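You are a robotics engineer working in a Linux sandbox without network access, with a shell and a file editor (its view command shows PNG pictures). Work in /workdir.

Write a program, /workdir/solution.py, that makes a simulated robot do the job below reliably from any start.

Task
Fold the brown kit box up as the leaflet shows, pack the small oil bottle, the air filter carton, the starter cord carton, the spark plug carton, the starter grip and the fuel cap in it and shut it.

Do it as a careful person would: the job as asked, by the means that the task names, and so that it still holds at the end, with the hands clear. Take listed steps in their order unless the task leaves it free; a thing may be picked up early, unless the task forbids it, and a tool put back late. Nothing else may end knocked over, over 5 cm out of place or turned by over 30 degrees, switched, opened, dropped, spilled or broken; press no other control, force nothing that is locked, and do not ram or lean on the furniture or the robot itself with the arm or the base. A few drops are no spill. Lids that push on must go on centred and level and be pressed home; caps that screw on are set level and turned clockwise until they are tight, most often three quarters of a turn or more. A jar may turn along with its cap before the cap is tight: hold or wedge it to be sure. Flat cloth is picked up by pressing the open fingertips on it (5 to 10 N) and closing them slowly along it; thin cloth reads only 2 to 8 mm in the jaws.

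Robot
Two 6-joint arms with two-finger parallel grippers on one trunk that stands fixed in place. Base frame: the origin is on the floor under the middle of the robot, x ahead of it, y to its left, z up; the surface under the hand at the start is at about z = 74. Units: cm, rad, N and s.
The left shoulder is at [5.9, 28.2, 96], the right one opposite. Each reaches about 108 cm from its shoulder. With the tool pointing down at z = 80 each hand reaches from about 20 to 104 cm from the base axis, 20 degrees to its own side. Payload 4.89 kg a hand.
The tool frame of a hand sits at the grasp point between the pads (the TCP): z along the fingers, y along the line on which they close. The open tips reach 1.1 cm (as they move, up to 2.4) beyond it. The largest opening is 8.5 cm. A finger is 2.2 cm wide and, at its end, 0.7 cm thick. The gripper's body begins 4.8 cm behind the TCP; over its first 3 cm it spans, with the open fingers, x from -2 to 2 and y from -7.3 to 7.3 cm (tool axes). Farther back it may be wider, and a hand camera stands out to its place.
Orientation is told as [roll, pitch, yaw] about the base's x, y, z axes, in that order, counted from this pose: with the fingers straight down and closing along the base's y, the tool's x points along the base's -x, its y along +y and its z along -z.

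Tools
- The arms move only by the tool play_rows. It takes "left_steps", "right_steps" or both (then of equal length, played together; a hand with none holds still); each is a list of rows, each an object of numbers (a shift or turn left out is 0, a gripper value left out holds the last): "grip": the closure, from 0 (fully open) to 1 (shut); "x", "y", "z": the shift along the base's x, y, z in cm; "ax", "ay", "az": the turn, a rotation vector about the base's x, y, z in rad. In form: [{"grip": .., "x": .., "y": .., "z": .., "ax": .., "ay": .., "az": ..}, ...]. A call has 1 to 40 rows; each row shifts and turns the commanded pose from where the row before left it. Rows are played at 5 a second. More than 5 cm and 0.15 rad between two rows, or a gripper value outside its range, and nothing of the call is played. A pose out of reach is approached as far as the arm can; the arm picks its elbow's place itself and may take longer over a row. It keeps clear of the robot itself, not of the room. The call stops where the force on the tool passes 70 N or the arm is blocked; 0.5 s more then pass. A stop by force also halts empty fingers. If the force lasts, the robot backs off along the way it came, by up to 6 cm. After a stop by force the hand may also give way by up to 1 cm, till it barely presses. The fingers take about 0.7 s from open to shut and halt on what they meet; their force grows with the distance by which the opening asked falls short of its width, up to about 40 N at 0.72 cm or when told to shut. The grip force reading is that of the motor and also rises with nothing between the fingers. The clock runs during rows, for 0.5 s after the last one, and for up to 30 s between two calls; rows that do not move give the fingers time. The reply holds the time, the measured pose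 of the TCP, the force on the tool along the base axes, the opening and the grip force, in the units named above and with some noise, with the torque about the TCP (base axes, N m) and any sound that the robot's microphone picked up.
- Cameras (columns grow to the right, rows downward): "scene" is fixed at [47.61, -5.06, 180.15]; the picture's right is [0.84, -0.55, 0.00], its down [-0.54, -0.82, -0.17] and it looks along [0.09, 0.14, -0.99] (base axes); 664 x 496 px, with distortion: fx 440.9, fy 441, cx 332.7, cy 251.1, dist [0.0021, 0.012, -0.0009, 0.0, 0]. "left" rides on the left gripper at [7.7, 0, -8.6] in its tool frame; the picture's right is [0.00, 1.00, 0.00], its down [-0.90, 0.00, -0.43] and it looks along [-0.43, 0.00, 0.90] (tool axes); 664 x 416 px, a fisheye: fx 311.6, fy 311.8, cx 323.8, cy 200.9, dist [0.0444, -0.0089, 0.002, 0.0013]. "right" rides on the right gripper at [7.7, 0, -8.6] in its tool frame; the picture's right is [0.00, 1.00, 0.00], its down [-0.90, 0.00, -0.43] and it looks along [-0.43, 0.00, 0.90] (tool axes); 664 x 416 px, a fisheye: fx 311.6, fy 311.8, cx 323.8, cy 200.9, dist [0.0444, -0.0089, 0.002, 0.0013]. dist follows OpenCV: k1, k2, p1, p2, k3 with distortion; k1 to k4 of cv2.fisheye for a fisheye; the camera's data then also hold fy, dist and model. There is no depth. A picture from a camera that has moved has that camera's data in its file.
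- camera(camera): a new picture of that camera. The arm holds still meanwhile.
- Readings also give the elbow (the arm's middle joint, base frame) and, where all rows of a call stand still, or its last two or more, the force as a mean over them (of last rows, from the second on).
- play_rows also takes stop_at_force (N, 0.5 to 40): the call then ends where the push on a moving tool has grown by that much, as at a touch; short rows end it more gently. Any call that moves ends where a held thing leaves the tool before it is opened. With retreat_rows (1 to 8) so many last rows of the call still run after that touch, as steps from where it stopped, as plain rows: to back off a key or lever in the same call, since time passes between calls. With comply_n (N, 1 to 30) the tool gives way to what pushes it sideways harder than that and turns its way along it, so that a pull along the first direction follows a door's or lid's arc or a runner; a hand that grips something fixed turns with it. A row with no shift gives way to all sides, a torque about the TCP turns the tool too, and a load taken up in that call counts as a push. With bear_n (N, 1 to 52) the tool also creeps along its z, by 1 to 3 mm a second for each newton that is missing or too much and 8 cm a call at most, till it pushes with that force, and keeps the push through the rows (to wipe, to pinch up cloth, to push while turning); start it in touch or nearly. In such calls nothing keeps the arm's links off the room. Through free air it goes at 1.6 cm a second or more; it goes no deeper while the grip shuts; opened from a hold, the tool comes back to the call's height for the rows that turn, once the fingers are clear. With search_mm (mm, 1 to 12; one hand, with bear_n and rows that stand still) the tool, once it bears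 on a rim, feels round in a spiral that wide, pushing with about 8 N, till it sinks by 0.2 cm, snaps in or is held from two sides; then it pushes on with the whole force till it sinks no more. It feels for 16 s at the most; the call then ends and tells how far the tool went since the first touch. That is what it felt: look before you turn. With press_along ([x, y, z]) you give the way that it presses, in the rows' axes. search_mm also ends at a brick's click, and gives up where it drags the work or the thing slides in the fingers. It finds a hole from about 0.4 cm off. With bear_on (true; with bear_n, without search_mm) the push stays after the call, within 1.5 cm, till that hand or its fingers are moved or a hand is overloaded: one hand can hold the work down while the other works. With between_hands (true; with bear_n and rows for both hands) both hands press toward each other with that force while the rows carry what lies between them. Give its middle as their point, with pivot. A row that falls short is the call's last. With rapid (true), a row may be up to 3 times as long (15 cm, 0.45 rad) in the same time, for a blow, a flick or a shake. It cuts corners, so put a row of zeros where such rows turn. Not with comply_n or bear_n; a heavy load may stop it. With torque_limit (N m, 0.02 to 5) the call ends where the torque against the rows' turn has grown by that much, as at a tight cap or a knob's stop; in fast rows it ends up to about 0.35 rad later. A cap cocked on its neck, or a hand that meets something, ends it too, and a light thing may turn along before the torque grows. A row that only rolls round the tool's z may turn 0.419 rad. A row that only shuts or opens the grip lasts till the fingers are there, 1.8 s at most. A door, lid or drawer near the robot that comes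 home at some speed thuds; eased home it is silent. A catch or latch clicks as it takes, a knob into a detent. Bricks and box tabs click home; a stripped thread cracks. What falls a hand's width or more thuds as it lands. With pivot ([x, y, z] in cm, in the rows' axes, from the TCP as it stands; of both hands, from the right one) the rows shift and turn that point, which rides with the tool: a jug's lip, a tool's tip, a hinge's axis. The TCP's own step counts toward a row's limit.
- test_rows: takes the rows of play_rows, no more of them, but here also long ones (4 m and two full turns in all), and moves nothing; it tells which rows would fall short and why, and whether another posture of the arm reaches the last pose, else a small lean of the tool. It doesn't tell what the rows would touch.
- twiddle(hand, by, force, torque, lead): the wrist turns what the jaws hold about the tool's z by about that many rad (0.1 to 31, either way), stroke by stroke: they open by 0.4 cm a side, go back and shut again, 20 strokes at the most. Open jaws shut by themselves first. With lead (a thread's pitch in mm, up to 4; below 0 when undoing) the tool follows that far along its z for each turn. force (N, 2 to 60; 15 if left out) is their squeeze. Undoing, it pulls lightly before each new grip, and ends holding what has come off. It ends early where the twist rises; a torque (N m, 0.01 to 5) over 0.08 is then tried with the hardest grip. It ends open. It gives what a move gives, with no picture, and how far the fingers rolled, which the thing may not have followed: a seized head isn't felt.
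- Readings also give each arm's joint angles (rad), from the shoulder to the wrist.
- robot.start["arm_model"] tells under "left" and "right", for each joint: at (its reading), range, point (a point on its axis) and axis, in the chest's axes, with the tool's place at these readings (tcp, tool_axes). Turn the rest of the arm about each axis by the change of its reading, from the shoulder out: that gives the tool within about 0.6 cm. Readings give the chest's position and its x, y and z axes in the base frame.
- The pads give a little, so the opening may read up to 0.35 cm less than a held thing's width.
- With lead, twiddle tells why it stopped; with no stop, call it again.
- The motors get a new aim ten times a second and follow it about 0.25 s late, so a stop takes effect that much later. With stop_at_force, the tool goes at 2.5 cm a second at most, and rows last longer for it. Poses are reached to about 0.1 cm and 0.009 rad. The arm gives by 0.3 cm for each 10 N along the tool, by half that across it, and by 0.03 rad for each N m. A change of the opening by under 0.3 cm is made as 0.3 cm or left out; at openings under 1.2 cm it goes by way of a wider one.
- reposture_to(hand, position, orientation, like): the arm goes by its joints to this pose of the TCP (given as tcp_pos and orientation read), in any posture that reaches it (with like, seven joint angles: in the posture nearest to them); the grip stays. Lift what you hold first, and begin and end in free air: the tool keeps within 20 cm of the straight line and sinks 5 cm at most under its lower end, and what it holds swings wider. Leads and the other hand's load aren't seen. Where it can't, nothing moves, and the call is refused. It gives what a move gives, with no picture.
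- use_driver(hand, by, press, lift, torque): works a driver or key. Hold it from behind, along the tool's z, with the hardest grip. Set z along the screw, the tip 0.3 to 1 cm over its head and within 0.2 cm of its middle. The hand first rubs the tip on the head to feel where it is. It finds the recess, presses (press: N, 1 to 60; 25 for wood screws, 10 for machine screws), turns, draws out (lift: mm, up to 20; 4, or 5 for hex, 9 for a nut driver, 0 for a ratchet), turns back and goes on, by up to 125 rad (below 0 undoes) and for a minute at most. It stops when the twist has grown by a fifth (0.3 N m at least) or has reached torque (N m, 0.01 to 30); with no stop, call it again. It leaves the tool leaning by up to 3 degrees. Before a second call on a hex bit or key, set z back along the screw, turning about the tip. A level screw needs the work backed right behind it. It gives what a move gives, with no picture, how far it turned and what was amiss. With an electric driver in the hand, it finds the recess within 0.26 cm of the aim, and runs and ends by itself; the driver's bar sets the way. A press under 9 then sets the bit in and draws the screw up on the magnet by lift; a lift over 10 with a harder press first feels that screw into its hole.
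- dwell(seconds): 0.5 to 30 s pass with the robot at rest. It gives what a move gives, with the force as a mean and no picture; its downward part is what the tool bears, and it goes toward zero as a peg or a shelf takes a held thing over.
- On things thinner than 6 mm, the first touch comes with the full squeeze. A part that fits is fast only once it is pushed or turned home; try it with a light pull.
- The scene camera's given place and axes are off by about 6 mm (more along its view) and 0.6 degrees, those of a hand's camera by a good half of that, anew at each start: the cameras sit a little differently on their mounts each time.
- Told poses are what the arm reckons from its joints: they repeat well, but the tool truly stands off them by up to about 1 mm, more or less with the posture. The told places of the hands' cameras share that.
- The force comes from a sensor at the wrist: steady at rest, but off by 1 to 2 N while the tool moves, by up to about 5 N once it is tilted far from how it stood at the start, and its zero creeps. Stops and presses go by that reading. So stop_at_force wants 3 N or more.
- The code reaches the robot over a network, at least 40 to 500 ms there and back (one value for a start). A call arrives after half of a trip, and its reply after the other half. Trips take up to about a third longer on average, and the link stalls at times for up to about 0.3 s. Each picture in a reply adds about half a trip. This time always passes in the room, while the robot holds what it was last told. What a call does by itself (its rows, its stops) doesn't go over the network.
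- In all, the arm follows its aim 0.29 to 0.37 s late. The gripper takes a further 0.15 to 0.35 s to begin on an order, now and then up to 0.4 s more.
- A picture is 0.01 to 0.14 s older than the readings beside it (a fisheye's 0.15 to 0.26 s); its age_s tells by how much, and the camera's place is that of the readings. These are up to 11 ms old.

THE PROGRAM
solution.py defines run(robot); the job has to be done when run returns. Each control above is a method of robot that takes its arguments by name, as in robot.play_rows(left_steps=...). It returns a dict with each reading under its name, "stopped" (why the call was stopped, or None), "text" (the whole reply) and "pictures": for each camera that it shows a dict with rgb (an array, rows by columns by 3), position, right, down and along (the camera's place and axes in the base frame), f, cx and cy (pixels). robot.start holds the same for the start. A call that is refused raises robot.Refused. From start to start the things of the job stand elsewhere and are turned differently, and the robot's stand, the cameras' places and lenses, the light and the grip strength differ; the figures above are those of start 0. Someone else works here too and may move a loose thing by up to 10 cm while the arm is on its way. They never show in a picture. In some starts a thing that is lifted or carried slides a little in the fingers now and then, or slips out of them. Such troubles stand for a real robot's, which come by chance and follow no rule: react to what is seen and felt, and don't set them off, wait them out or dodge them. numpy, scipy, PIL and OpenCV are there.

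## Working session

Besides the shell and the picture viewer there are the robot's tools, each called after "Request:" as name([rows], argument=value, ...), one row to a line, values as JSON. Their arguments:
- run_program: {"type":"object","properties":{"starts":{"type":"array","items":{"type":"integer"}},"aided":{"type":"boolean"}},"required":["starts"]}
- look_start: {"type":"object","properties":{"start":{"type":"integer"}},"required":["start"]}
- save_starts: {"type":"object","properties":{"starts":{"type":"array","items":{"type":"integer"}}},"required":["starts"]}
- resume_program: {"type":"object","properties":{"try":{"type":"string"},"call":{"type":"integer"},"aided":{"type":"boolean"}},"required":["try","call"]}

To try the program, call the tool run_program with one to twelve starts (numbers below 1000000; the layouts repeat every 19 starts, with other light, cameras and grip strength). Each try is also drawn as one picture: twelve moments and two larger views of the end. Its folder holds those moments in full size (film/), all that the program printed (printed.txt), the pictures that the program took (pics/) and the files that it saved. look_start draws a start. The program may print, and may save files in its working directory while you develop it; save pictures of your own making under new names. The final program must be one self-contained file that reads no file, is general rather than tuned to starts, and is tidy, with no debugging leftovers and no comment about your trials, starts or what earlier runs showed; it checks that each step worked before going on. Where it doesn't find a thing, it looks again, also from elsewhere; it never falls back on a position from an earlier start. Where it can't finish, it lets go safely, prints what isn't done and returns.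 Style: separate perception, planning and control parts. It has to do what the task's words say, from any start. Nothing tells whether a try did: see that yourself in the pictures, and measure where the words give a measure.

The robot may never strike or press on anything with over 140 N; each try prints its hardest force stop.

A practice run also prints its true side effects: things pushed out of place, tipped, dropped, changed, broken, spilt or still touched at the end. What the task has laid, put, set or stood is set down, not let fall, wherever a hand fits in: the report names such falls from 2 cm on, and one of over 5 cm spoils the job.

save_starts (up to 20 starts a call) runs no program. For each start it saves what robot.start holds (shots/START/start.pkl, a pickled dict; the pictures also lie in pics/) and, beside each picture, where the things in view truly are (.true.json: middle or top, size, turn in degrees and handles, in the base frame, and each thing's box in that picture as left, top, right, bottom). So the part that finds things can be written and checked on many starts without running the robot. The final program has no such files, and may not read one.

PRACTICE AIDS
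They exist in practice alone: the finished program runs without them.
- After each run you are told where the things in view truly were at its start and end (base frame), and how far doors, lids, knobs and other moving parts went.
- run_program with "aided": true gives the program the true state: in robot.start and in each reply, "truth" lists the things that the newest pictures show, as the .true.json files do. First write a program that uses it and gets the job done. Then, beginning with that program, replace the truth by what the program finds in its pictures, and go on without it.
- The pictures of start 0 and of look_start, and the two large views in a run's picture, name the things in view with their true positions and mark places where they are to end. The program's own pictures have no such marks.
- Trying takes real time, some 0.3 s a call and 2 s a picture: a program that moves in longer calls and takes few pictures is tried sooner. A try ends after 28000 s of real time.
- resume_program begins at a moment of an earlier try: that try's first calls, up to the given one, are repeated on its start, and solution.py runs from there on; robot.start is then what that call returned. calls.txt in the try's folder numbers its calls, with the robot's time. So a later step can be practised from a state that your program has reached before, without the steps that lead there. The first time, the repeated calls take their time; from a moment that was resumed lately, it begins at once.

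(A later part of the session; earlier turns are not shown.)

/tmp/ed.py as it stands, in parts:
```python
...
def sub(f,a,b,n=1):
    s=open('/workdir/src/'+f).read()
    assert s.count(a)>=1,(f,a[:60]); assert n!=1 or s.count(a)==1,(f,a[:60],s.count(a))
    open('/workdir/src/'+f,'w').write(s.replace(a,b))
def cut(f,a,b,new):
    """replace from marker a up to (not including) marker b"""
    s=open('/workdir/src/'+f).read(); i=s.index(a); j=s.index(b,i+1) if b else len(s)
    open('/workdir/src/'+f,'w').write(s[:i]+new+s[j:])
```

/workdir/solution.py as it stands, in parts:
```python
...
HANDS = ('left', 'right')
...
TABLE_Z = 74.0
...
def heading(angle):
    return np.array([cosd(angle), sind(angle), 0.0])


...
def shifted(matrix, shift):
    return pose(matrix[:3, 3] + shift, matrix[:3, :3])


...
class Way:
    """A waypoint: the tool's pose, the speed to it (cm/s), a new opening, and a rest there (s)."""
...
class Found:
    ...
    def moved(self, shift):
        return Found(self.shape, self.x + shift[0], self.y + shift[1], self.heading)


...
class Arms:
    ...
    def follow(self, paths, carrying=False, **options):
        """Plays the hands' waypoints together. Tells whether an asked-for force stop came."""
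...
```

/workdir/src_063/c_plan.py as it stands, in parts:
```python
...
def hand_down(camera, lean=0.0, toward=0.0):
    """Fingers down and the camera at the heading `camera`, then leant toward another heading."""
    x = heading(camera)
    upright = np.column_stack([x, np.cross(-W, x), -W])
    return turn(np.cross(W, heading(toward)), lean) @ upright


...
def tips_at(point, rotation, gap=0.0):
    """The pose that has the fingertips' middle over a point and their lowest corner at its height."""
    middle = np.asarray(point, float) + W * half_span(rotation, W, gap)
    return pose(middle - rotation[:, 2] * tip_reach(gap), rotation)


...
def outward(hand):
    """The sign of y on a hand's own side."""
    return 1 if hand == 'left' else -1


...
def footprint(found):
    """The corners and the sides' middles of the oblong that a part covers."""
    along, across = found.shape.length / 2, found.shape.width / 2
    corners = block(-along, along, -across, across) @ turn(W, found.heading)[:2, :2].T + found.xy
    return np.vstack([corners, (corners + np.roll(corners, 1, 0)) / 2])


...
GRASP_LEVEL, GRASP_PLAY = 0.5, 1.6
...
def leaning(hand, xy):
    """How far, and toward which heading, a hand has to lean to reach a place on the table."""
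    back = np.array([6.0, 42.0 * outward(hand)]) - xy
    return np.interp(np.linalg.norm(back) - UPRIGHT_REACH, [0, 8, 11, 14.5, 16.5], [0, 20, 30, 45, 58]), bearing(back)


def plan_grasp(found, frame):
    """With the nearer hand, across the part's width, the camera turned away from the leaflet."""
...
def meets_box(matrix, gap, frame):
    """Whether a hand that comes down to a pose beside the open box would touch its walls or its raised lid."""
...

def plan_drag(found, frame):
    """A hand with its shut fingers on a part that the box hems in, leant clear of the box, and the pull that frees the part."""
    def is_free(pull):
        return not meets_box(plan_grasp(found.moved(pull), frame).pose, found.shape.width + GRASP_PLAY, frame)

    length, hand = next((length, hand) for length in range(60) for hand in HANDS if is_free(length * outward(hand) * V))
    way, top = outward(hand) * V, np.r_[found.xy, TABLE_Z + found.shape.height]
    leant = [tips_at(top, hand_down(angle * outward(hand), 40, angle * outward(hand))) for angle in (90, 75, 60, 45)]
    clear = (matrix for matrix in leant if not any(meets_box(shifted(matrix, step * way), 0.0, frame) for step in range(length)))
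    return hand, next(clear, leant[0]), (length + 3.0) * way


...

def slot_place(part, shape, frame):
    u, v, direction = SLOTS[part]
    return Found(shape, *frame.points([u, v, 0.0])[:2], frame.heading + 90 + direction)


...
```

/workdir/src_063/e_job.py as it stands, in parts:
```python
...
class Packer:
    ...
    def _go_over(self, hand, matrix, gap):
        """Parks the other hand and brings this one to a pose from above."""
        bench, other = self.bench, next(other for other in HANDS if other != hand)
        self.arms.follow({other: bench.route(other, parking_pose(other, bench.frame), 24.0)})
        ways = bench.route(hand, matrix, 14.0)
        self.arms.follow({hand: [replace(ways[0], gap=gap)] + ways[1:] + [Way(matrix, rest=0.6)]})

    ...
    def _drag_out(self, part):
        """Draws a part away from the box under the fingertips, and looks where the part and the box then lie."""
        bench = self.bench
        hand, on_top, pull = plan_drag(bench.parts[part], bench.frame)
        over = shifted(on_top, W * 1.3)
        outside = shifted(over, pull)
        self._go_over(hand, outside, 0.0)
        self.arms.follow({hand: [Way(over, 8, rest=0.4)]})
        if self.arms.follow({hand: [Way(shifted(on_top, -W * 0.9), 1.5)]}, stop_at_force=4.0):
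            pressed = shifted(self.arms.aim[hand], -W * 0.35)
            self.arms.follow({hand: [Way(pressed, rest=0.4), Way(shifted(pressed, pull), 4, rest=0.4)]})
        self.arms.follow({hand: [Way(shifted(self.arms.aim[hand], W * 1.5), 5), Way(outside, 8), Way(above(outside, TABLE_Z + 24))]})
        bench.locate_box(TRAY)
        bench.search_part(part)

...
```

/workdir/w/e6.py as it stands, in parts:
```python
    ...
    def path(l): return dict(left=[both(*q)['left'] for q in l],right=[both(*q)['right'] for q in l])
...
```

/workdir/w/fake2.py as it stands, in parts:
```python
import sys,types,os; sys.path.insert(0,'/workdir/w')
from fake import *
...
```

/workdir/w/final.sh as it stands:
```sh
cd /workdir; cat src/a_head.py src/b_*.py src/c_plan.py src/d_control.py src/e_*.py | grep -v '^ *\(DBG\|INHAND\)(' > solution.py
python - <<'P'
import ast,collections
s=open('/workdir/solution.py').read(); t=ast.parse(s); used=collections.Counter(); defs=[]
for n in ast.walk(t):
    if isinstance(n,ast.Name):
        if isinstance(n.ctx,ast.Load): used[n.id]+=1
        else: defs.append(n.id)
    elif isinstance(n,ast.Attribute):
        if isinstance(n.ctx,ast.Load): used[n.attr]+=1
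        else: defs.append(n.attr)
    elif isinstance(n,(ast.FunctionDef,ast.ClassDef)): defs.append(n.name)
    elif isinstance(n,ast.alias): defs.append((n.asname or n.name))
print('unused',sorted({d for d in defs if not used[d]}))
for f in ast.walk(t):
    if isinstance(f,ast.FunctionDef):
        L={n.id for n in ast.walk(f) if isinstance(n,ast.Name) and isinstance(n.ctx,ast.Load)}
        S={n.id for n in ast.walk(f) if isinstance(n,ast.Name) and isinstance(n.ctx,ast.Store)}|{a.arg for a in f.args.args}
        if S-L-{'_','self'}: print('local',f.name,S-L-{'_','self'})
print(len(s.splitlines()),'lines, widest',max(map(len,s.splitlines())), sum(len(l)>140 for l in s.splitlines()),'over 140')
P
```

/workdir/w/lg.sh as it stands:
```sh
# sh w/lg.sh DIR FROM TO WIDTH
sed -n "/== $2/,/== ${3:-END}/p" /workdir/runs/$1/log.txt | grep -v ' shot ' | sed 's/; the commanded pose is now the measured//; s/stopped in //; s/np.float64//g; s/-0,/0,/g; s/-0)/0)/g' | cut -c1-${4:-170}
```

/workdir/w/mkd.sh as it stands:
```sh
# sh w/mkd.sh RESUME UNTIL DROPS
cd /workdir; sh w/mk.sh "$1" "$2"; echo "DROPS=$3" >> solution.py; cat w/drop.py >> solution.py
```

```bash
cd /workdir; cat w/drop.py; python - <<'P'
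import sys; sys.path.insert(0,'/workdir/w')
from ed import *
cut('c_plan.py','def plan_drag(found, frame):','def slot_place','''def rear_reach(found, way):
    """How far a part reaches back from its middle, against a direction."""
    return ((found.xy - footprint(found)) @ way[:2]).max()


def plan_drag(found, frame):
    """A hand with its shut fingers behind a part that the box hems in, or else on it, and the pull that frees the part."""
    def is_free(pull):
        return not meets_box(plan_grasp(found.moved(pull), frame).pose, found.shape.width + GRASP_PLAY, frame)

    length, hand = next((length, hand) for length in range(60) for hand in HANDS if is_free(length * outward(hand) * V))
    way, top = outward(hand) * V, np.r_[found.xy, TABLE_Z + found.shape.height]
    rotations = [hand_down(angle * outward(hand), 40, angle * outward(hand)) for angle in (90, 75, 60, 45)]
    leant = [tips_at(top - back * way, rotation) for back in np.linspace(rear_reach(found, way) + 2.0, 0.8, 3) for rotation in rotations]
    clear = (matrix for matrix in leant if not any(meets_box(shifted(matrix, step * way), 0.0, frame) for step in range(length)))
    return hand, next(clear, tips_at(top, rotations[0])), (length + 3.0) * way


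def plan_hook(hand, found):
    """The shut fingers behind a part that is too far out, and the pull that brings it within an upright hand's reach."""
    _, back = leaning(hand, found.xy)
    point = np.r_[found.xy, TABLE_Z + GRASP_LEVEL] - (rear_reach(found, heading(back)) + 1.4) * heading(back)
    pull = next(length for length in range(30) if not leaning(hand, found.xy + length * heading(back)[:2])[0]) + 1.5
    return tips_at(point, hand_down(back - 90 * outward(hand), leaning(hand, point[:2])[0], back)), pull * heading(back)


''')
cut('e_job.py','        """Draws a part away from the box under','        self.arms.follow({hand: [Way(shifted(self.arms.aim[hand], W * 1.5), 5)','''        """Draws a part away from the box with the fingertips, and looks where the part and the box then lie."""
        bench = self.bench
        hand, at_top, pull = plan_drag(bench.parts[part], bench.frame)
        over = shifted(at_top, W * 1.3)
        outside = shifted(over, pull)
        self._go_over(hand, outside, 0.0)
        self.arms.follow({hand: [Way(over, 8, rest=0.4)]})
        on_part = self.arms.follow({hand: [Way(shifted(at_top, -W * 0.9), 1.5)]}, stop_at_force=4.0)
        start = shifted(self.arms.aim[hand], -W * (0.35 if on_part else 0.0))
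        self.arms.follow({hand: [Way(start, rest=0.4), Way(shifted(start, pull), 4, rest=0.4)]})
''')
P
sed -n '/def _drag_out/,/def _reach/p' src/e_job.py
sh w/mkd.sh "('053_start70','pack')" pack "[(CAP,0,28.6,19,90),(BOTTLE,-13.0,1,8.7,90),(FILTER,0,-11.0,8.7,-179),(GRIP,-17.6,22,12.5,90)]"; python -c "import ast;ast.parse(open('/workdir/solution.py').read())"
```

```text
# dev: put parts at awkward places before packing
_pack0 = Packer.pack
def _pack_with_drops(s):
    b = s.bench; b.locate_box(TRAY)
    for part, u, v, w, *cam in DROPS:
        g = s._take(part)
        side = 1 if g.hand == b.lid else -1
        tgt = b.frame.tool_pose(pose((u, v, w), hand_down(*cam)))
        s._carry(g, over_lid(route(g.pose, b.frame.tool_pose(pose((u, v, w), hand_down(cam[0]))), max(w, 11), b.table_edge), b.frame) + [tgt])
        s.arms.follow({g.hand: [Way(tgt, gap=g.shape.width + 1.5, rest=1.4)]}); s.holding = None
        b.move({g.hand: [b.raised(g.hand, 24.0), Way(pose((u, v, 24), hand_down(cam[0])), gap=8.5, rest=.6)]}); del b.parts[part]; b.fallen.add(part)
        b.view(g.hand); t = SPY.truth[tname(part)]; DBG('DROPPED', part, b.frame.local(t['centre']), t['tilt'])
    log('== dropped call', SPY.n)
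    return _pack0(s)
Packer.pack = _pack_with_drops
    def _drag_out(self, part):
        """Draws a part away from the box with the fingertips, and looks where the part and the box then lie."""
        bench = self.bench
        hand, at_top, pull = plan_drag(bench.parts[part], bench.frame)
        over = shifted(at_top, W * 1.3)
        outside = shifted(over, pull)
        self._go_over(hand, outside, 0.0)
        self.arms.follow({hand: [Way(over, 8, rest=0.4)]})
        on_part = self.arms.follow({hand: [Way(shifted(at_top, -W * 0.9), 1.5)]}, stop_at_force=4.0)
        start = shifted(self.arms.aim[hand], -W * (0.35 if on_part else 0.0))
        self.arms.follow({hand: [Way(start, rest=0.4), Way(shifted(start, pull), 4, rest=0.4)]})
        self.arms.follow({hand: [Way(shifted(self.arms.aim[hand], W * 1.5), 5), Way(outside, 8), Way(above(outside, TABLE_Z + 24))]})
        bench.locate_box(TRAY)
        bench.search_part(part)

    def _reach(self, part):
```

```bash
cd /workdir; python - <<'P'
import sys; sys.path.insert(0,'/workdir/w')
from ed import *
sub('e_job.py',"outside = shifted(over, pull)","outside = shifted(over, pull + 5.0 * outward(hand) * V)")
sub('e_job.py',"[Way(shifted(self.arms.aim[hand], W * 1.5), 5), Way(outside, 8)","[Way(shifted(over, pull), 5), Way(outside, 8)")
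P
sh w/mkd.sh "('053_start70','pack')" pack "[(CAP,0,28.6,19,90),(BOTTLE,-13.0,1,8.7,90),(FILTER,0,-11.0,8.7,-179),(GRIP,-17.6,22,12.5,90)]"; python -c "import ast;ast.parse(open('/workdir/solution.py').read())"
```

```text
(no output)
```

Request:
resume_program(try="053_start70", call=124, aided=true)

```text
start 70: the program ran to its end; ended at 1054 s after 296 calls; force stops 0; side effects: none; picture: runs/064_start70/film.png
truly, at the start (base frame, cm): brown kit box middle [55.4, 10.7, 74.1], turned 169.0 degrees; small oil bottle middle [66.2, -25.4, 75.0], turned -119.0 degrees; brown kit box inside top [55.3, 10.6, 74.3], turned 169.0 degrees; air filter carton middle [61.3, 36.6, 75.0], turned 173.0 degrees; starter cord carton middle [78.8, 43.3, 75.0], turned 60.0 degrees; spark plug carton middle [51.5, 37.2, 75.1], turned 164.0 degrees; starter grip middle [82.2, -32.2, 74.9], turned -67.0 degrees; fuel cap middle [57.7, -36.4, 75.0], turned 24.0 degrees; brown kit box inner wall middle [58.7, 26.9, 74.1], turned to -0.0 degrees (shut 90.0, open 0.0); brown kit box wall top middle [58.1, 24.1, 74.1], turned to -0.0 degrees (shut 90.0, open 0.0); brown kit box front wall middle [57.5, 21.3, 74.1], turned to -0.0 degrees (shut 90.0, open 0.0); brown kit box left front ear middle [70.5, 18.7, 74.1], turned to -0.0 degrees (shut 90.0, open 0.0); brown kit box left lid wing middle [63.1, -12.5, 74.1], turned to 0.0 degrees (shut 90.0, open 0.0); brown kit box right front ear middle [44.6, 23.9, 74.1], turned to -0.0 degrees (shut 90.0, open 0.0); brown kit box lid flap middle [49.3, -19.3, 74.1], turned to 0.0 degrees (shut 90.0, open 0.0); brown kit box left side middle [68.3, 8.1, 74.1], turned to 0.0 degrees (shut 90.0, open 0.0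)
truly, at the end (base frame, cm): brown kit box middle [52.4, 8.0, 74.1], turned -178.0 degrees; small oil bottle middle [57.2, 4.9, 75.3], turned 3.0 degrees; brown kit box inside top [52.4, 7.8, 74.3], turned -178.0 degrees; air filter carton middle [46.6, 5.0, 75.3], turned 3.0 degrees; starter cord carton middle [58.3, 10.9, 75.3], turned 93.0 degrees; spark plug carton middle [50.7, 9.8, 75.4], turned 92.0 degrees; starter grip middle [46.3, 11.0, 75.2], turned -87.0 degrees; fuel cap middle [54.6, 10.3, 75.3], turned 48.0 degrees; brown kit box lid flap middle [53.4, -17.5, 87.5], turned to 48.9 degrees (shut 90.0, open 0.0); brown kit box lid middle [53.2, -10.8, 81.2], turned to -0.6 degrees (shut 90.0, open 0.0); brown kit box left lid wing middle [63.1, -9.6, 83.0], turned to 96.8 degrees (shut 90.0, open 0.0); brown kit box right lid wing middle [43.2, -10.4, 83.0], turned to 98.7 degrees (shut 90.0, open 0.0); brown kit box wall top middle [52.1, 15.8, 79.3], turned to 90.1 degrees (shut 90.0, open 0.0); brown kit box front wall middle [52.1, 16.2, 76.7], turned to 89.4 degrees (shut 90.0, open 0.0); brown kit box inner wall middle [52.1, 15.5, 76.7], turned to 89.1 degrees (shut 90.0, open 0.0); brown kit box back wall middle [52.8, -2.3, 75.6], turned to 33.9 degrees (shut 90.0, open 0.0)
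truly, parts that move: brown kit box inner wall turns from 90 (shut) to 0 (open) degrees: -0 at the start, -0 to 89.1 on the way, 89.1 at the end; brown kit box wall top turns from 90 (shut) to 0 (open) degrees: -0 at the start, -0 to 90.1 on the way, 90.1 at the end; brown kit box front wall turns from 90 (shut) to 0 (open) degrees: -0 at the start, -0 to 89.4 on the way, 89.4 at the end; brown kit box left front ear turns from 90 (shut) to 0 (open) degrees: -0 at the start, -0 to 89.6 on the way, 89.6 at the end; brown kit box left lid wing turns from 90 (shut) to 0 (open) degrees: 0 at the start, 0 to 96.8 on the way, 96.8 at the end; brown kit box right front ear turns from 90 (shut) to 0 (open) degrees: -0 at the start, -0 to 89.6 on the way, 89.6 at the end; brown kit box lid flap turns from 90 (shut) to 0 (open) degrees: 0 at the start, 0 to 48.9 on the way, 48.9 at the end; brown kit box left side turns from 90 (shut) to 0 (open) degrees: 0 at the start, 0 to 90 on the way, 90 at the end
Stopped because dev stop. Not done: packing, shutting the lid.
```

```bash
cd /workdir; sh w/lg.sh 064_start70 dropped END 150 | grep -v 'sharpen\|g8.5/0 R.*g8.5/0' | grep 'g0.0\|find\|==\|!!' | head -90; grep DROPPED runs/064_start70/log.txt
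```

```text
== dropped call 171
#186  520s L(-14.1,-13.7,5.9) F(-1,-2,-2) g0.0/26 
#187  524s L(-13.6,6.3,5.9) F(-1,-2,-3) g0.0/26 
#188  526s L(-13.6,6.3,4.3) F(-1,-1,-2) g0.0/26 !! row 8 (left hand): the force on the tool changed by as much as was asked; the commanded p box=(52.8
#189  532s L(-14.0,-8.7,4.0) F(0,-1,-2) g0.0/22 box=(52.4, 8.0, 74.1, -178.0, 0)
#190  535s L(-14.2,-13.7,24.0) F(-1,-2,-3) g0.0/26 
>> find oil bottle#0 0.2,0.2,0/0.94 (array([-13.65, -11.71,   1.  ]), -73, 0)
#213  588s L(-3.9,3.1,3.2) F(-1,0,1) g3.6/25 !! row 19 (left hand): the force on the tool changed by as much as was asked; the commanded  
>> find oil bottle#1 0.4,0.2,-2/0.92 (array([-4.52,  3.11,  1.3 ]), 0, 0)
#230  623s L(-1.1,-20.2,8.1) F(-1,-2,-2) g0.0/26 
#231  626s L(-0.8,-10.2,8.1) F(-1,-2,-3) g0.0/26 
#232  628s L(-0.8,-10.2,6.9) F(0,-1,-1) g0.0/26 !! row 7 (left hand): the force on the tool changed by as much as was asked; the commanded p 
#233  631s L(-0.9,-15.2,6.6) F(-1,-1,-2) g0.0/26 
#234  634s L(-1.2,-20.2,24.1) F(0,-2,-3) g0.0/26 
#249  665s L(-1.0,-23.6,5.9) F(0,-2,-2) g0.0/26 
#250  668s L(-0.5,-11.6,5.9) F(-1,-2,-3) g0.0/26 
#251  670s L(-0.5,-11.6,4.5) F(-1,-1,-2) g0.0/22 !! row 7 (left hand): the force on the tool changed by as much as was asked; the commanded p 
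#252  674s L(-0.8,-18.6,4.2) F(0,-1,-2) g0.0/26 
#253  677s L(-1.0,-23.7,24.0) F(0,-2,-3) g0.0/26 
#268  707s L(-1.2,-21.6,5.9) F(0,-2,-2) g0.0/25 
#269  709s L(-0.8,-12.6,5.9) F(0,-2,-3) g0.0/25 
#270  712s L(-0.8,-12.6,4.5) F(-1,-1,-2) g0.0/25 !! row 7 (left hand): the force on the tool changed by as much as was asked; the commanded p 
#271  714s L(-1.0,-16.5,4.5) F(0,4,10) g0.0/21 
#272  718s L(-1.1,-21.6,24.0) F(0,-1,-3) g0.0/26 
>> find air filter carton#0 -0.0,0.2,1/0.96 (array([ -1.14, -16.2 ,   1.  ]), -4, 0)
>> find air filter carton#1 0.1,-0.7,-2/0.91 (array([5.99, 2.71, 1.3 ]), 1, 0)
>> find starter cord carton 0.1,0.0,0/0.95 (array([-27.76, -34.23,   1.  ]), 58, 0)
>> find starter cord carton 0.1,0.1,0/0.90 (array([-5.95, -2.69,  1.3 ]), -89, 0)
>> find spark plug carton -0.0,0.3,0/0.91 (array([ -0.24, -29.25,   1.1 ]), -18, 0)
>> find spark plug carton 0.0,-0.0,1/0.81 (array([ 1.69, -1.93,  1.4 ]), 90, 0)
#342  873s R(-17.6,34.2,5.7) F(-1,1,0) g0.0/26 
#343  876s R(-18.3,18.2,5.7) F(-1,2,0) g0.0/26 
#344  879s R(-18.3,18.3,3.5) F(-1,1,0) g0.0/26 
#345  883s R(-17.8,29.3,3.5) F(-1,1,0) g0.0/26 
#346  888s R(-17.6,34.3,23.9) F(-1,1,0) g0.0/26 
>> find starter grip#0 0.0,-0.4,0/0.89 (array([-18.22,  30.38,   0.9 ]), 82, 0)
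>> find starter grip#0 -0.1,-0.4,-1/0.76 (array([ 6.04, -3.28,  1.2 ]), -89, 0)
#386  974s R(1.2,43.4,6.0) F(1,2,0) g0.0/26 
#387  977s R(0.6,29.4,6.0) F(0,2,0) g0.0/26 
#388  979s R(0.5,29.4,4.6) F(0,2,1) g0.0/26 !! row 7 (right hand): the force on the tool changed by as much as was asked; the commanded  
#389  984s R(0.8,38.3,4.6) F(0,-2,12) g0.0/22 
#390  987s R(1.1,43.4,24.0) F(0,1,0) g0.0/26 
>> find fuel cap#0 -0.1,-0.2,0/0.95 (array([ 0.67, 36.85,  1.1 ]), 74, 0)
#413  1039s R(-2.0,-2.3,3.1) F(-1,2,0) g4.0/19 !! row 23 (right hand): the force on the tool changed by as much as was asked; the commanded 
>> find fuel cap#0 -0.0,-0.0,0/0.96 (array([-2.24, -2.22,  1.3 ]), 46, 0)
>> find oil bottle#1 0.3,0.2,-1/0.95 (array([-4.61,  3.28,  1.3 ]), 1, 0)
>> find air filter carton#1 0.1,-0.5,-2/0.90 (array([5.98, 2.72, 1.3 ]), 1, 0)
>> find starter cord carton 0.1,-0.0,0/0.93 (array([-5.96, -2.66,  1.3 ]), -89, 0)
>> find spark plug carton -0.0,0.0,1/0.81 (array([ 1.68, -1.89,  1.4 ]), 90, 0)
>> find starter grip#0 -0.1,-0.5,1/0.77 (array([ 6.02, -3.28,  1.2 ]), -89, 0)
>> find fuel cap#0 -0.0,-0.0,0/0.96 (array([-2.24, -2.22,  1.3 ]), 46, 0)
== STOP lf=49 lid=-1 rlw=99 llw=97 wt=90 fw=89 iw=89 rfe=90 box=(52.4, 8.0, 74.1, -178.0, 0) bw=34 rbe=89 lbe=90 ls=90 lfe=90 rs=89
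== END t 1054 lf=49 lid=-1 rlw=99 llw=97 wt=90 fw=89 iw=89 rfe=90 box=(52.4, 8.0, 74.1, -178.0, 0) bw=34 rbe=89 lbe=90 ls=90 lfe=90 rs=89
>> DROPPED fuel cap [ 0.36 28.27  1.  ] 0
>> DROPPED oil bottle [-13.76   1.49   1.  ] 0
>> DROPPED air filter carton [  0.06 -10.93   1.  ] 0
>> DROPPED starter grip [-17.3   21.28   0.9 ] 0
```

```bash
cd /workdir; rm -rf src_064; cp -r src src_064; sh w/final.sh; python w/fake2.py 0 9 2>&1 | tail -12; cat src/b_see.py
```

```text
unused ['_', '__init__', 'run']
1812 lines, widest 140 0 over 140
0 calls 239 t 596 ['old_front1699/oll_front1721/_play1209:c3.4', 'old_front1699/oll_front1727/_play1209:c4.4', 'The box is folded, packed and shut.']
9 calls 237 t 594 ['old_front1699/oll_front1721/_play1209:c3.4', 'old_front1699/oll_front1727/_play1209:c4.4', 'The box is folded, packed and shut.']

# ----------------------------------------------------------------------------
# Perception: views, the table and the box
# ----------------------------------------------------------------------------

class Camera:
    """What has been learnt about a hand's camera."""

    def __init__(self):
        self.mount = np.zeros(6)    # shift (cm) and turn (rad) from its told place, in its own axes
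        self.tint = np.zeros(3)     # the bare table's log colour in its pictures, with a mean of zero
        self.card_warmth = 0.0      # the warmth from which on a pixel shows card and not table


class View:
    """A picture from a hand's camera, taken with open jaws."""
    CLEAR_OF_JAWS = np.array([[1.2, -0.8], [1.2, 0.31], [0.59, 0.29], [0.43, 0.09], [0.30, 0.09], [0.26, 0.29], [0.33, 0.50]])

    def __init__(self, picture, camera):
        self.camera = camera
        self.told_place = np.array(picture['position'], float)
        self.told_axes = np.array([picture['right'], picture['down'], picture['along']], float).T
        self.focal, self.centre = np.array([picture['f'], picture['fy']]), np.array([picture['cx'], picture['cy']])
        self.distortion = np.array(picture['dist'][:4], float)
        self.rgb = np.asarray(picture['rgb'], np.float32)
        soft = cv2.GaussianBlur(self.rgb, (0, 0), 0.8) + 8
        self.warmth = np.log(soft[..., 0] / soft[..., 2])
        self.usable = self._usable()

    def _usable(self):
        outline = np.vstack([self.CLEAR_OF_JAWS, self.CLEAR_OF_JAWS[::-1] * [-1, 1]]) * self.focal + self.centre
        mask = cv2.fillPoly(np.zeros(self.warmth.shape, np.float32), [outline.astype(np.int32)], 1.0)
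        rows, columns = np.indices(mask.shape)
        mask[np.hypot(columns - self.centre[0], rows - self.centre[1]) > 1.05 * self.focal[0]] = 0
        return mask

    @property
    def place(self):
        return self.told_place + self.told_axes @ self.camera.mount[:3]

    def pixels(self, points, mount=None):
        mount = self.camera.mount if mount is None else mount
        seen = ((points - self.told_place) @ self.told_axes - mount[:3]) @ Rotation.from_rotvec(mount[3:]).as_matrix()
        off_axis = np.hypot(seen[..., 0], seen[..., 1]) + 1e-9
        angle = np.minimum(np.arctan2(off_axis, seen[..., 2]), 1.5)
        radius = angle * np.polyval(np.r_[self.distortion[::-1], 1.0], angle ** 2)
        return seen[..., :2] * (radius / off_axis)[..., None] * self.focal + self.centre

    def sample(self, image, points):
        """The image's values at a 2-D array of points, and which of them are in sight."""
        where = self.pixels(points).astype(np.float32)
        values = cv2.remap(image, where, None, cv2.INTER_LINEAR, borderMode=cv2.BORDER_REPLICATE)
        return values, cv2.remap(self.usable, where, None, cv2.INTER_LINEAR) > 0.99


def level_grid(low, high, step, height):
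    """Points on a level plane; x grows along the columns and y along the rows."""
    x, y = np.meshgrid(np.arange(low[0], high[0], step), np.arange(low[1], high[1], step))
    return np.dstack([x, y, np.full(x.shape, TABLE_Z + height)])


def find_table_edge(views):
    """The x at which the table begins: there the grey floor gives way to its warmer top."""
    grid = level_grid((20, -50), (75, 50), 0.25, 0.0)
    rises = []
    for view in views:
        warmth, seen = view.sample(view.warmth, grid)
        warmth = cv2.blur(warmth, (5, 9))
        rise = np.roll(warmth, -6, 1) - np.roll(warmth, 6, 1)
        rises.append(np.where(ndimage.minimum_filter(seen, 17, mode='constant'), rise, np.nan)[::8])
    rises = np.vstack(rises)
    known = np.isfinite(rises).sum(0) >= 20
    profile = np.nanpercentile(rises[:, known], 40, axis=0)
    if profile.max() < 0.04:
        return None
    columns = grid[0, known, 0]
    near = (abs(columns - columns[profile.argmax()]) < 2.5) & (profile > profile.max() / 2)
    return float(np.average(columns[near], weights=profile[near]))


def learn_colours(camera, views, table_edge, frame):
    """Takes the card's colour from the flat blank, and the table's from the strips before and behind it."""
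    grid = level_grid((table_edge + 3, -50), (table_edge + 35, 50), 1.0, 0.0)
    across, along, _ = np.moveaxis(frame.local(grid), -1, 0)
    samples = [view.sample(view.rgb, grid) for view in views if view.camera is camera]
    table, card = (np.log(np.vstack([rgb[seen & region] for rgb, seen in samples]) + 6)
                   for region in (abs(along - 7) > 28, (abs(across) < 9) & (abs(along - 7) < 22)))
    camera.tint = np.median(table - table.mean(1, keepdims=True), axis=0)
    camera.card_warmth = 0.45 * (camera.tint[0] - camera.tint[2]) + 0.55 * np.median(card[:, 0] - card[:, 2])


class Outline:
    """Outer edges of the box, given for u > 0 from the front to the lid, with the card on their inner side."""

    def __init__(self, edges, height, sides=(1, -1), spacing=0.8):
        points, normals = [], []
        for start, end in np.array(edges, float):
            length = np.linalg.norm(end - start)
            count = max(1, int(length / spacing))
            points += [start + (end - start) * (k + 0.5) / count for k in range(count)]
            normals += [np.array([end[1] - start[1], start[0] - end[0]]) / length] * count
        self.height = height
        self.points, self.normals = (np.vstack([np.c_[np.array(half) * [side, 1], np.zeros(len(half))] for side in sides])
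                                     for half in (points, normals))

    def seen_from(self, view, frame):
        """Points of the silhouette in the box frame: the foot of a face that looks at the camera, else its top."""
        facing = np.sum((frame.local(view.place) - self.points) * self.normals, axis=1) > 0
        return self.points + np.outer(np.where(facing, 0.0, self.height), W)


FRONT_EDGES = [((0, -18.8), (3.7, -18.8)), ((7.9, -18.8), (9.6, -18.8)), ((10.08, -18.3), (10.3, -14.8))]
SIDE_EDGES = [((11.6, -13.7), (14.1, -13.7)), ((15.55, -11.2), (15.55, -8.4)), ((15.75, -7.4), (15.75, 7.4)),
              ((15.55, 8.4), (15.55, 11.2)), ((14.1, 13.7), (12.3, 13.7))]
WING_EDGES = [((14.45, 19.1), (14.45, 25.8)), ((14.0, 26.4), (10.9, 27.6))]
FLAP_EDGES = [((9.5, 29.35), (8.65, 32.3)), ((8.1, 32.8), (0, 32.8))]
FRONT_WALL_EDGES = [((0, -8.3), (9.8, -8.3))]
SIDE_WALL_EDGES = [((10.8, -7.2), (10.8, 7.2))]
RIM = WALL + CARD / 2

BLANK = Outline(FRONT_EDGES + SIDE_EDGES + WING_EDGES + FLAP_EDGES, CARD)
FLAT_FRONT = Outline(FRONT_EDGES, CARD)
FLAT_LID = Outline(WING_EDGES + FLAP_EDGES, CARD)
FRONT_WALL = Outline(FRONT_WALL_EDGES, RIM)
BACK_WALL = Outline([((9.8, 8.4), (0, 8.4))], RIM)
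TRAY = Outline(FRONT_WALL_EDGES + SIDE_WALL_EDGES, RIM)


def warmth_contrast(views, grid):
    """How much warmer than its surroundings each point of a grid looks, over all views."""
    total, weight = np.zeros(grid.shape[:2], np.float32), np.full(grid.shape[:2], 0.5, np.float32)
    for view in views:
        warmth, seen = view.sample(view.warmth, grid)
        seen = seen.astype(np.float32)
        around = cv2.GaussianBlur(warmth * seen, (0, 0), 5) / (cv2.GaussianBlur(seen, (0, 0), 5) + 1e-6)
        total += np.clip(warmth - around, -0.08, 0.08) * seen
        weight += seen
    return total / weight


def search_box(views, outlines, low, high, headings):
    """The rough place between two corners at which the outlines best part card from table."""
    step, reach = 0.5, 36.0
    corners = np.subtract(low, reach), np.add(high, reach)
    contrasts = [warmth_contrast(views, level_grid(*corners, step, outline.height)) for outline in outlines]
    best = (-np.inf, None)
    for angle in headings:
        scores = 0.0
        for outline, contrast in zip(outlines, contrasts):
            kernel = np.zeros((int(2 * reach / step) + 1,) * 2, np.float32)
            for offset in (-1.2, -0.6, 0.6, 1.2):
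                cells = BoxFrame(reach, reach, angle).points(outline.points + offset * outline.normals) / step
                np.add.at(kernel, tuple(np.round(cells[:, 1::-1]).astype(int).T), -np.sign(offset))
            scores = scores + cv2.matchTemplate(contrast, kernel, cv2.TM_CCORR)
        _, score, _, (column, row) = cv2.minMaxLoc(scores)
        if score > best[0]:
            best = (score, BoxFrame(low[0] + column * step, low[1] + row * step, angle))
    return best[1]


def edge_offsets(view, frame, outline, span):
    """How far outside each outline point the card ends (nan where it doesn't within `span`), and which are in sight."""
    points, step = outline.seen_from(view, frame), 0.04
    across = np.arange(-span - 0.6, span + 0.601, step)
    along = np.cross(W, outline.normals)
    profile, in_sight = 0.0, True
    for shift in (-0.3, -0.1, 0.1, 0.3):
        line = (points + shift * along)[:, None] + across[:, None] * outline.normals[:, None]
        warmth, seen = view.sample(view.warmth, frame.points(line))
        profile, in_sight = profile + warmth / 4, in_sight & seen.all(1)
    margin, rows = int(0.6 / step), np.arange(len(points))
    fall = -ndimage.gaussian_filter1d(profile, 0.15 / step, axis=1, order=1)
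    peak = fall[:, margin:-margin].argmax(1) + margin
    level = ndimage.uniform_filter1d(profile, 7, axis=1)
    drop = level[rows, peak - 11] - level[rows, peak + 11]
    found = in_sight & (drop > 0.09) & (peak > margin) & (peak < len(across) - margin - 1)
    return np.where(found, across[peak], np.nan), in_sight


@dataclass
class Sighting:
    """Views in which the box lay at one place."""
    views: list
    outlines: tuple
    frame: BoxFrame


def fit_box(sightings, calibrate=False):
    """Sharpens the sightings' frames on the card's edges; `calibrate` also corrects the cameras' mounts."""
    cameras = list(dict.fromkeys(view.camera for sighting in sightings for view in sighting.views)) if calibrate else []
    spread = np.tile([0.35, 0.35, 0.35, 0.007, 0.007, 0.007], len(cameras))
    for span in (1.6, 0.8, 0.45, 0.35):
        edges = [(index, view, _edge_lines(view, sighting.frame, outline, span))
                 for index, sighting in enumerate(sightings) for view in sighting.views for outline in sighting.outlines]
        start = np.array([(sighting.frame.x, sighting.frame.y, sighting.frame.heading) for sighting in sightings]).ravel()

        def misfit(values):
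            frames = [BoxFrame(*row) for row in values[:start.size].reshape(-1, 3)]
            trial = dict(zip(cameras, values[start.size:].reshape(-1, 6)))
            errors = [np.sum((view.pixels(frames[index].points(points), trial.get(view.camera)) - found) * normals, axis=1)
                      for index, view, (points, found, normals) in edges]
            return np.concatenate(errors + [0.05 * (values[:start.size] - start), values[start.size:] / spread])

        values = least_squares(misfit, np.concatenate([start] + [camera.mount for camera in cameras]),
                               x_scale=np.r_[np.ones(start.size), spread], f_scale=max(1.0, 2 * span),
                               loss='soft_l1' if span > 1 else 'cauchy', max_nfev=25).x
        for sighting, row in zip(sightings, values[:start.size].reshape(-1, 3)):
            sighting.frame = BoxFrame(*row)
        for camera, row in zip(cameras, values[start.size:].reshape(-1, 6)):
            camera.mount = row


def _edge_lines(view, frame, outline, span):
    """Outline points whose edge was found, with the edge's place and normal in the picture."""
    offsets = edge_offsets(view, frame, outline, span)[0]
    found = np.isfinite(offsets)
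    points, normals = outline.seen_from(view, frame)[found], outline.normals[found]
    edge = points + offsets[found, None] * normals
    where = view.pixels(frame.points(edge))
    along = view.pixels(frame.points(edge + 0.1 * np.cross(W, normals))) - where
    return points, where, along[:, ::-1] * [1, -1] / np.linalg.norm(along, axis=1, keepdims=True)


def support(views, frame, outline, tolerance=0.3):
    """The share of the outline's points in sight at which the card does end."""
    results = [edge_offsets(view, frame, outline, tolerance + 0.1) for view in views]
    found = sum(np.isfinite(offsets).sum() for offsets, _ in results)
    return found / max(sum(in_sight.sum() for _, in_sight in results), 0.4 * len(outline.points))


def card_share(view, frame, points):
    """The share of a 2-D array of points in the box frame, as far as they are in sight, at which the view shows card."""
    warmth, seen = view.sample(view.warmth, frame.points(points))
    return np.sum(seen & (warmth > view.camera.card_warmth)) / max(seen.sum(), 0.2 * seen.size)


def lies_open(view, frame, low, high, su=1):
    """Whether a panel still covers the patch of table between two corners that it covers when it is flat."""
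    return card_share(view, frame, level_grid(low, high, 0.2, CARD - TABLE_Z) * [su, 1, 1]) > 0.7


def side_is_open(view, frame, su):
    return lies_open(view, frame, (13.5, 0.0), (15.3, 7.0), su)


def wing_is_open(view, frame, su):
    return lies_open(view, frame, (12.3, 20.0), (14.1, 25.5), su)


def flap_is_open(view, frame):
    return lies_open(view, frame, (-7.0, 31.7), (7.0, 32.5))


def lid_is_flat(view, frame):
    return lies_open(view, frame, (-7.0, 26.5), (7.0, 28.0))


def lid_is_shut(front_view, lid_view, frame):
    """Whether, seen from either end, the box ends at the far wall's rim, with no lid standing over it."""
    return min(support([front_view], frame, BACK_WALL, 0.6), support([lid_view], frame, FRONT_WALL, 0.6)) > 0.45


def ear_is_open(view, frame, su, sv):
    """Whether card shows where an ear stands that is in line with its side wall or bent outward."""
    length, height = np.meshgrid(np.arange(1.0, 4.6, 0.25), np.arange(1.0, 4.3, 0.4))
    faces = [np.dstack([su * (HALF_WIDTH + 0.1 + length * sind(angle)), sv * (EAR_V + length * cosd(angle)), height])
             for angle in range(-10, 60, 5)]
    return max(card_share(view, frame, face) for face in faces) > 0.85
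```

```bash
cd /workdir; cat src/b_see2.py
```

```text
# ----------------------------------------------------------------------------
# Perception: the parts
# ----------------------------------------------------------------------------

def block(left, right, near, far):
    return np.array([(left, near), (right, near), (right, far), (left, far)], float)


def disc(radius):
    angles = np.arange(0, 360, 20)
    return radius * np.c_[cosd(angles), sind(angles)]


@dataclass(frozen=True, eq=False)
class Shape:
    """A part as it lies on the table.

    `patches` are the convex pieces that show its colour, each with its lowest
    and highest level; of several `colours`, any may match. The jaws take it
    across its width, `grasp` from its middle. A match counts from `fair` on.
    """
    length: float
    width: float
    height: float
    colours: tuple
    patches: tuple
    grasp: float = 0.0
    fair: float = 0.7

    @property
    def round(self):
        return self.length == self.width


def cuboid(length, width, height, *colours):
    return Shape(length, width, height, colours, ((block(-length / 2, length / 2, -width / 2, width / 2), 0.0, height),))


def bottle(width, height, colour, mark, fair):
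    return Shape(8.0, width, height, (colour,), ((mark, height, height),), -0.7, fair)


BOTTLE_LABEL, BOTTLE_CAP = block(-3.35, 1.45, -1.35, 1.35), block(2.7, 4.0, -0.75, 0.75)
T_GRIP = Shape(6.2, 3.0, 1.8, ('dark', 'black'), (
    (np.array([(-3.1, 1.48), (3.1, 1.48), (3.1, 0.35), (0.95, 0.0), (-0.95, 0.0), (-3.1, 0.35)]), 0.1, 1.7),
    (np.array([(-0.95, 0.0), (0.95, 0.0), (0.68, -1.48), (-0.68, -1.48)]), 0.1, 1.7)), 0.0, 0.75)
PARTS = {  # each part's usual shape, then those that it may show after a fall
    'oil bottle': (bottle(3.6, 2.1, 'label', BOTTLE_LABEL, 0.78), bottle(3.6, 2.1, 'white', BOTTLE_CAP, 0.75),
                   bottle(2.1, 3.6, 'white', BOTTLE_CAP, 0.75)),
    'air filter carton': (cuboid(5.8, 4.2, 2.0, 'blue'), cuboid(5.8, 2.0, 4.2, 'blue')),
    'starter cord carton': (cuboid(6.6, 3.0, 2.0, 'green'), cuboid(6.6, 2.0, 3.0, 'green')),
    'spark plug carton': (cuboid(8.0, 2.2, 2.2, 'yellow'),),
    'starter grip': (T_GRIP, cuboid(6.2, 1.8, 2.0, 'dark', 'black')),
    'fuel cap': (Shape(4.1, 4.1, 2.1, ('red',), ((disc(2.03), 0.0, 1.6),)), cuboid(3.4, 2.0, 3.0, 'red'))}


@dataclass(frozen=True)
class Found:
    """The shape that a part showed, where it was seen, and how well it matched (0 to 1)."""
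    shape: Shape
    x: float
    y: float
    heading: float
    match: float = 0.0

    @property
    def xy(self):
        return np.array([self.x, self.y])

    def moved(self, shift):
        return Found(self.shape, self.x + shift[0], self.y + shift[1], self.heading)


DARKNESS = {'dark': 0.55, 'black': 0.75}    # how far below the surroundings' log brightness; a shadow may be dark, too


def colour_mask(levels, seen, colour):
    """Which pixels have a colour; `levels` are log colours in which the table is grey."""
    red, green, blue = np.moveaxis(levels, -1, 0)
    masks = {'blue': (blue - red > 0.36) & (blue - green > 0.12),
             'green': (green - red > 0.14) & (2 * green - red - blue > 0.16),
             'yellow': (green - blue > 0.4) & (red - green < 0.42 * (green - blue)) & (red > green - 0.1),
             'red': (red - green > 0.55) & (red - blue > 0.45)}
    if colour in masks:
        return masks[colour] & seen
    brightest = levels.max(-1)
    grey = (abs(blue - red - 0.2) < 0.32) & (green - red < 0.25)
    return (brightest < np.percentile(brightest[seen], 72) - DARKNESS[colour]) & grey & seen


def brush(radius):
    return cv2.getStructuringElement(cv2.MORPH_ELLIPSE, (2 * int(round(radius)) + 1,) * 2)


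def filled(mask, largest):
    """The mask's blobs up to a size, each grown to its convex hull."""
    result = np.zeros_like(mask)
    for contour in cv2.findContours(mask, cv2.RETR_EXTERNAL, cv2.CHAIN_APPROX_SIMPLE)[0]:
        hull = cv2.convexHull(contour)
        if cv2.contourArea(hull) < largest:
            cv2.fillConvexPoly(result, hull, 1)
    return result


class ShapeMatcher:
    """Matches a part's silhouette to the blobs of its colour in one view."""

    def __init__(self, view, shape, colour, low, high, step, floor):
        self.shape, self.colour, self.low, self.step, self.floor = shape, colour, low, step, floor
        self.eye = view.place - TABLE_Z * W
        rgb, self.seen = view.sample(view.rgb, level_grid(low, high, step, floor + shape.height))
        self.levels = np.log(cv2.GaussianBlur(rgb, (0, 0), 0.1 / step) + 6) - view.camera.tint
        self.mask = self._blobs() if self.seen.any() else self.seen.astype(np.uint8)

    def _blobs(self):
        mask = colour_mask(self.levels, self.seen, self.colour).astype(np.uint8)
        mask = cv2.morphologyEx(mask, cv2.MORPH_OPEN, brush(0.1 / self.step))
        if self.colour in DARKNESS:
            return cv2.morphologyEx(mask, cv2.MORPH_CLOSE, brush(0.35 / self.step))
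        return filled(cv2.morphologyEx(mask, cv2.MORPH_CLOSE, brush(0.6 / self.step)), 90 / self.step ** 2)

    def matches(self):
        areas = [cv2.contourArea(np.float32(corners)) for corners, _, _ in self.shape.patches]
        own_middle = np.average([corners.mean(0) for corners, _, _ in self.shape.patches], axis=0, weights=areas)
        _, _, stats, middles = cv2.connectedComponentsWithStats(self.mask)
        sizes = stats[:, cv2.CC_STAT_AREA] * self.step ** 2 / sum(areas)
        return [self._settle(self.low + middle * self.step, own_middle)
                for middle, size in zip(middles[1:], sizes[1:]) if 0.45 < size < 2.6]

    def _settle(self, middle, own_middle):
        """The best match near a blob's middle, with the part lying either way round."""
        def start(angle):
            return np.r_[middle - turn(W, angle)[:2, :2] @ own_middle, angle]

        angle = max(range(0, 1 if self.shape.round else 360, 12), key=lambda angle: self._score(start(angle)))
        return max((self._climb(start(angle + half)) for half in (0, 180)), key=lambda found: found.match)

    def _climb(self, place):
        best = self._score(place)
        moves = np.vstack([np.diag([1, 1, 14.0]), -np.diag([1, 1, 14.0])])
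        for size in (0.5, 0.25, 0.12, 0.06):
            while True:
                score, index = max((self._score(place + size * move), index) for index, move in enumerate(moves))
                if score <= best + 1e-4:
                    break
                best, place = score, place + size * moves[index]
        return Found(self.shape, *place, best)

    def _cells(self, place, points, level):
        """Where points of the part, at a height, show in the grid that lies level with its top."""
        placed = points @ turn(W, place[2])[:2, :2].T + place[:2] - self.eye[:2]
        drop = self.eye[2] - self.floor
        return (self.eye[:2] + placed * (drop - self.shape.height) / (drop - level) - self.low) / self.step

    def _score(self, place):
        """Shared over joint area of the part's silhouette and the mask round it."""
        reach = int(6.0 / self.step)
        corner = np.round((place[:2] - self.low) / self.step).astype(int) - reach
        if corner.min() < 0 or (corner + 2 * reach > self.mask.shape[::-1]).any():
            return 0.0
        outline = np.zeros((8 * reach, 8 * reach), np.uint8)
        for corners, bottom, top in self.shape.patches:
            cells = (np.vstack([self._cells(place, corners, level) for level in (bottom, top)]) - corner) * 4 + 1.5
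            cv2.fillConvexPoly(outline, cv2.convexHull(np.round(cells * 8).astype(np.int32)), 255, shift=3)
        outline = cv2.resize(outline, (2 * reach, 2 * reach), interpolation=cv2.INTER_AREA) / 255.0
        size = 2 * int(0.9 / self.step) + 1
        window = np.s_[corner[1]:corner[1] + 2 * reach, corner[0]:corner[0] + 2 * reach]
        mask = self.mask[window] * cv2.dilate((outline > 0).astype(np.uint8), np.ones((size, size), np.uint8))
        return float(np.minimum(outline, mask).sum() / np.maximum(outline, mask).sum())


def spots(left, right, near, far):
    x, y = np.meshgrid(np.linspace(left, right, 1 + round((right - left) / 0.3)), np.linspace(near, far, 1 + round((far - near) / 0.3)))
    return np.c_[x.ravel(), y.ravel()]


class LabelMatcher(ShapeMatcher):
    """Matches the bottle's pattern: a label that is dark in blue light within a white rim, and a cap that is dark in red light."""
    RED, BLUE = 0, 2
    PATTERN = (  # spots, their height, their shade and the colour in which it shows
        (np.vstack([spots(-3.1, 1.2, y, y) for y in (-1.1, 0.0, 1.1)] + [spots(x, x, -1.1, 1.1) for x in (-3.1, 1.2)]), 2.1, -1.0, BLUE),
        (np.vstack([spots(-3.3, 1.4, y, y) for y in (-1.58, 1.58)]), 2.1, 1.0, BLUE),
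        (np.vstack([spots(x, x, -1.3, 1.3) for x in (-3.62, 1.72)]), 2.1, 1.0, BLUE),
        (spots(3.05, 3.65, -0.5, 0.5), 1.3, -1.0, RED),
        (np.vstack([spots(3.0, 4.2, y, y) for y in (-1.5, 1.5)] + [spots(4.7, 4.7, -1.2, 1.2)]), 1.3, 0.3, RED))

    def _blobs(self):
        blue = np.where(self.seen, self.levels[..., 2], np.median(self.levels[self.seen, 2])).astype(np.float32)
        around = cv2.morphologyEx(blue, cv2.MORPH_CLOSE, np.ones((int(4.2 / self.step) | 1,) * 2, np.uint8))
        label = around - cv2.GaussianBlur(blue, (0, 0), 0.3 / self.step) > 0.5
        return cv2.morphologyEx(label.astype(np.uint8), cv2.MORPH_OPEN, brush(0.65 / self.step))

    def _score(self, place):
        """The correlation of the picture with the pattern, each of whose regions counts alike; less where no cap stands out."""
        regions = [(*self._cells(place, points, level).T[::-1], np.full(len(points), colour)) for points, level, _, colour in self.PATTERN]
        levels = [ndimage.map_coordinates(self.levels, region, order=1) for region in regions]
        weights = np.concatenate([ndimage.map_coordinates(self.seen, region[:2], order=0) / len(region[0]) for region in regions])
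        if weights.sum() < 0.94 * len(regions):
            return 0.0
        shades = np.concatenate([np.full(len(points), shade) for points, _, shade, _ in self.PATTERN])
        spread = np.cov(np.exp(np.concatenate(levels)), shades, aweights=weights)
        capped = np.interp(np.median(levels[-1]) - np.median(levels[-2]), [0.1, 0.35], [0.65, 1.0])
        return float(capped * spread[0, 1] / np.sqrt(spread[0, 0] * spread[1, 1] + 1e-9))


class BareBottleMatcher(ShapeMatcher):
    """Matches the bottle with its label out of sight: an evenly light body with darker surroundings, next to the black cap."""

    def _blobs(self):
        return cv2.morphologyEx(colour_mask(self.levels, self.seen, 'black').astype(np.uint8), cv2.MORPH_OPEN, brush(0.3 / self.step))

    def _score(self, place):
        def blue(points, level=self.shape.height):
            return ndimage.map_coordinates(self.levels[..., 2], self._cells(place, points, level).T[::-1], order=1)

        def rim(half, rear):
            return [blue(spots(rear, 1.4, y, y)) for y in (half, -half)] + [blue(spots(rear, rear, -half, half))]

        body = np.concatenate(rim(self.shape.width / 2 - 0.35, -3.6))
        white = np.percentile(body, 70)
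        sides = [np.clip((white - side) / 0.2, 0, 1).mean() for side in rim(self.shape.width / 2 + 0.3, -4.3)]
        cap = np.clip((white - blue(spots(3.05, 3.65, -0.4, 0.4), self.shape.height / 2 + 0.4)) / 1.0, 0, 1).mean()
        return float(np.clip(1.2 - abs(body - white) / 0.3, 0, 1).mean() * (np.mean(sides) + min(sides)) / 2 * cap)


def find_part(views, shapes, low, high, step, floor=0.0, lenient=False):
    """The best supported match of a part's shapes between two corners, or None. In the box, among its neighbours, less will do."""
    low, high, allowance = np.subtract(low, 6.5), np.add(high, 6.5), 0.12 if floor or lenient else 0.0
    matchers = [{'label': LabelMatcher, 'white': BareBottleMatcher}.get(colour, ShapeMatcher)(view, shape, colour, low, high, step, floor)
                for view in views for shape in shapes for colour in shape.colours]

    def margin(found):
        return found.match - found.shape.fair + allowance

    def backing(found):
        return sum(margin(other) ** 2 for other in matches if other.shape is found.shape and np.linalg.norm(other.xy - found.xy) < 2.0)

    matches = [found for matcher in matchers for found in matcher.matches() if margin(found) > 0]
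    return max(matches, key=lambda found: backing(found) + 0.01 * found.match, default=None)
```

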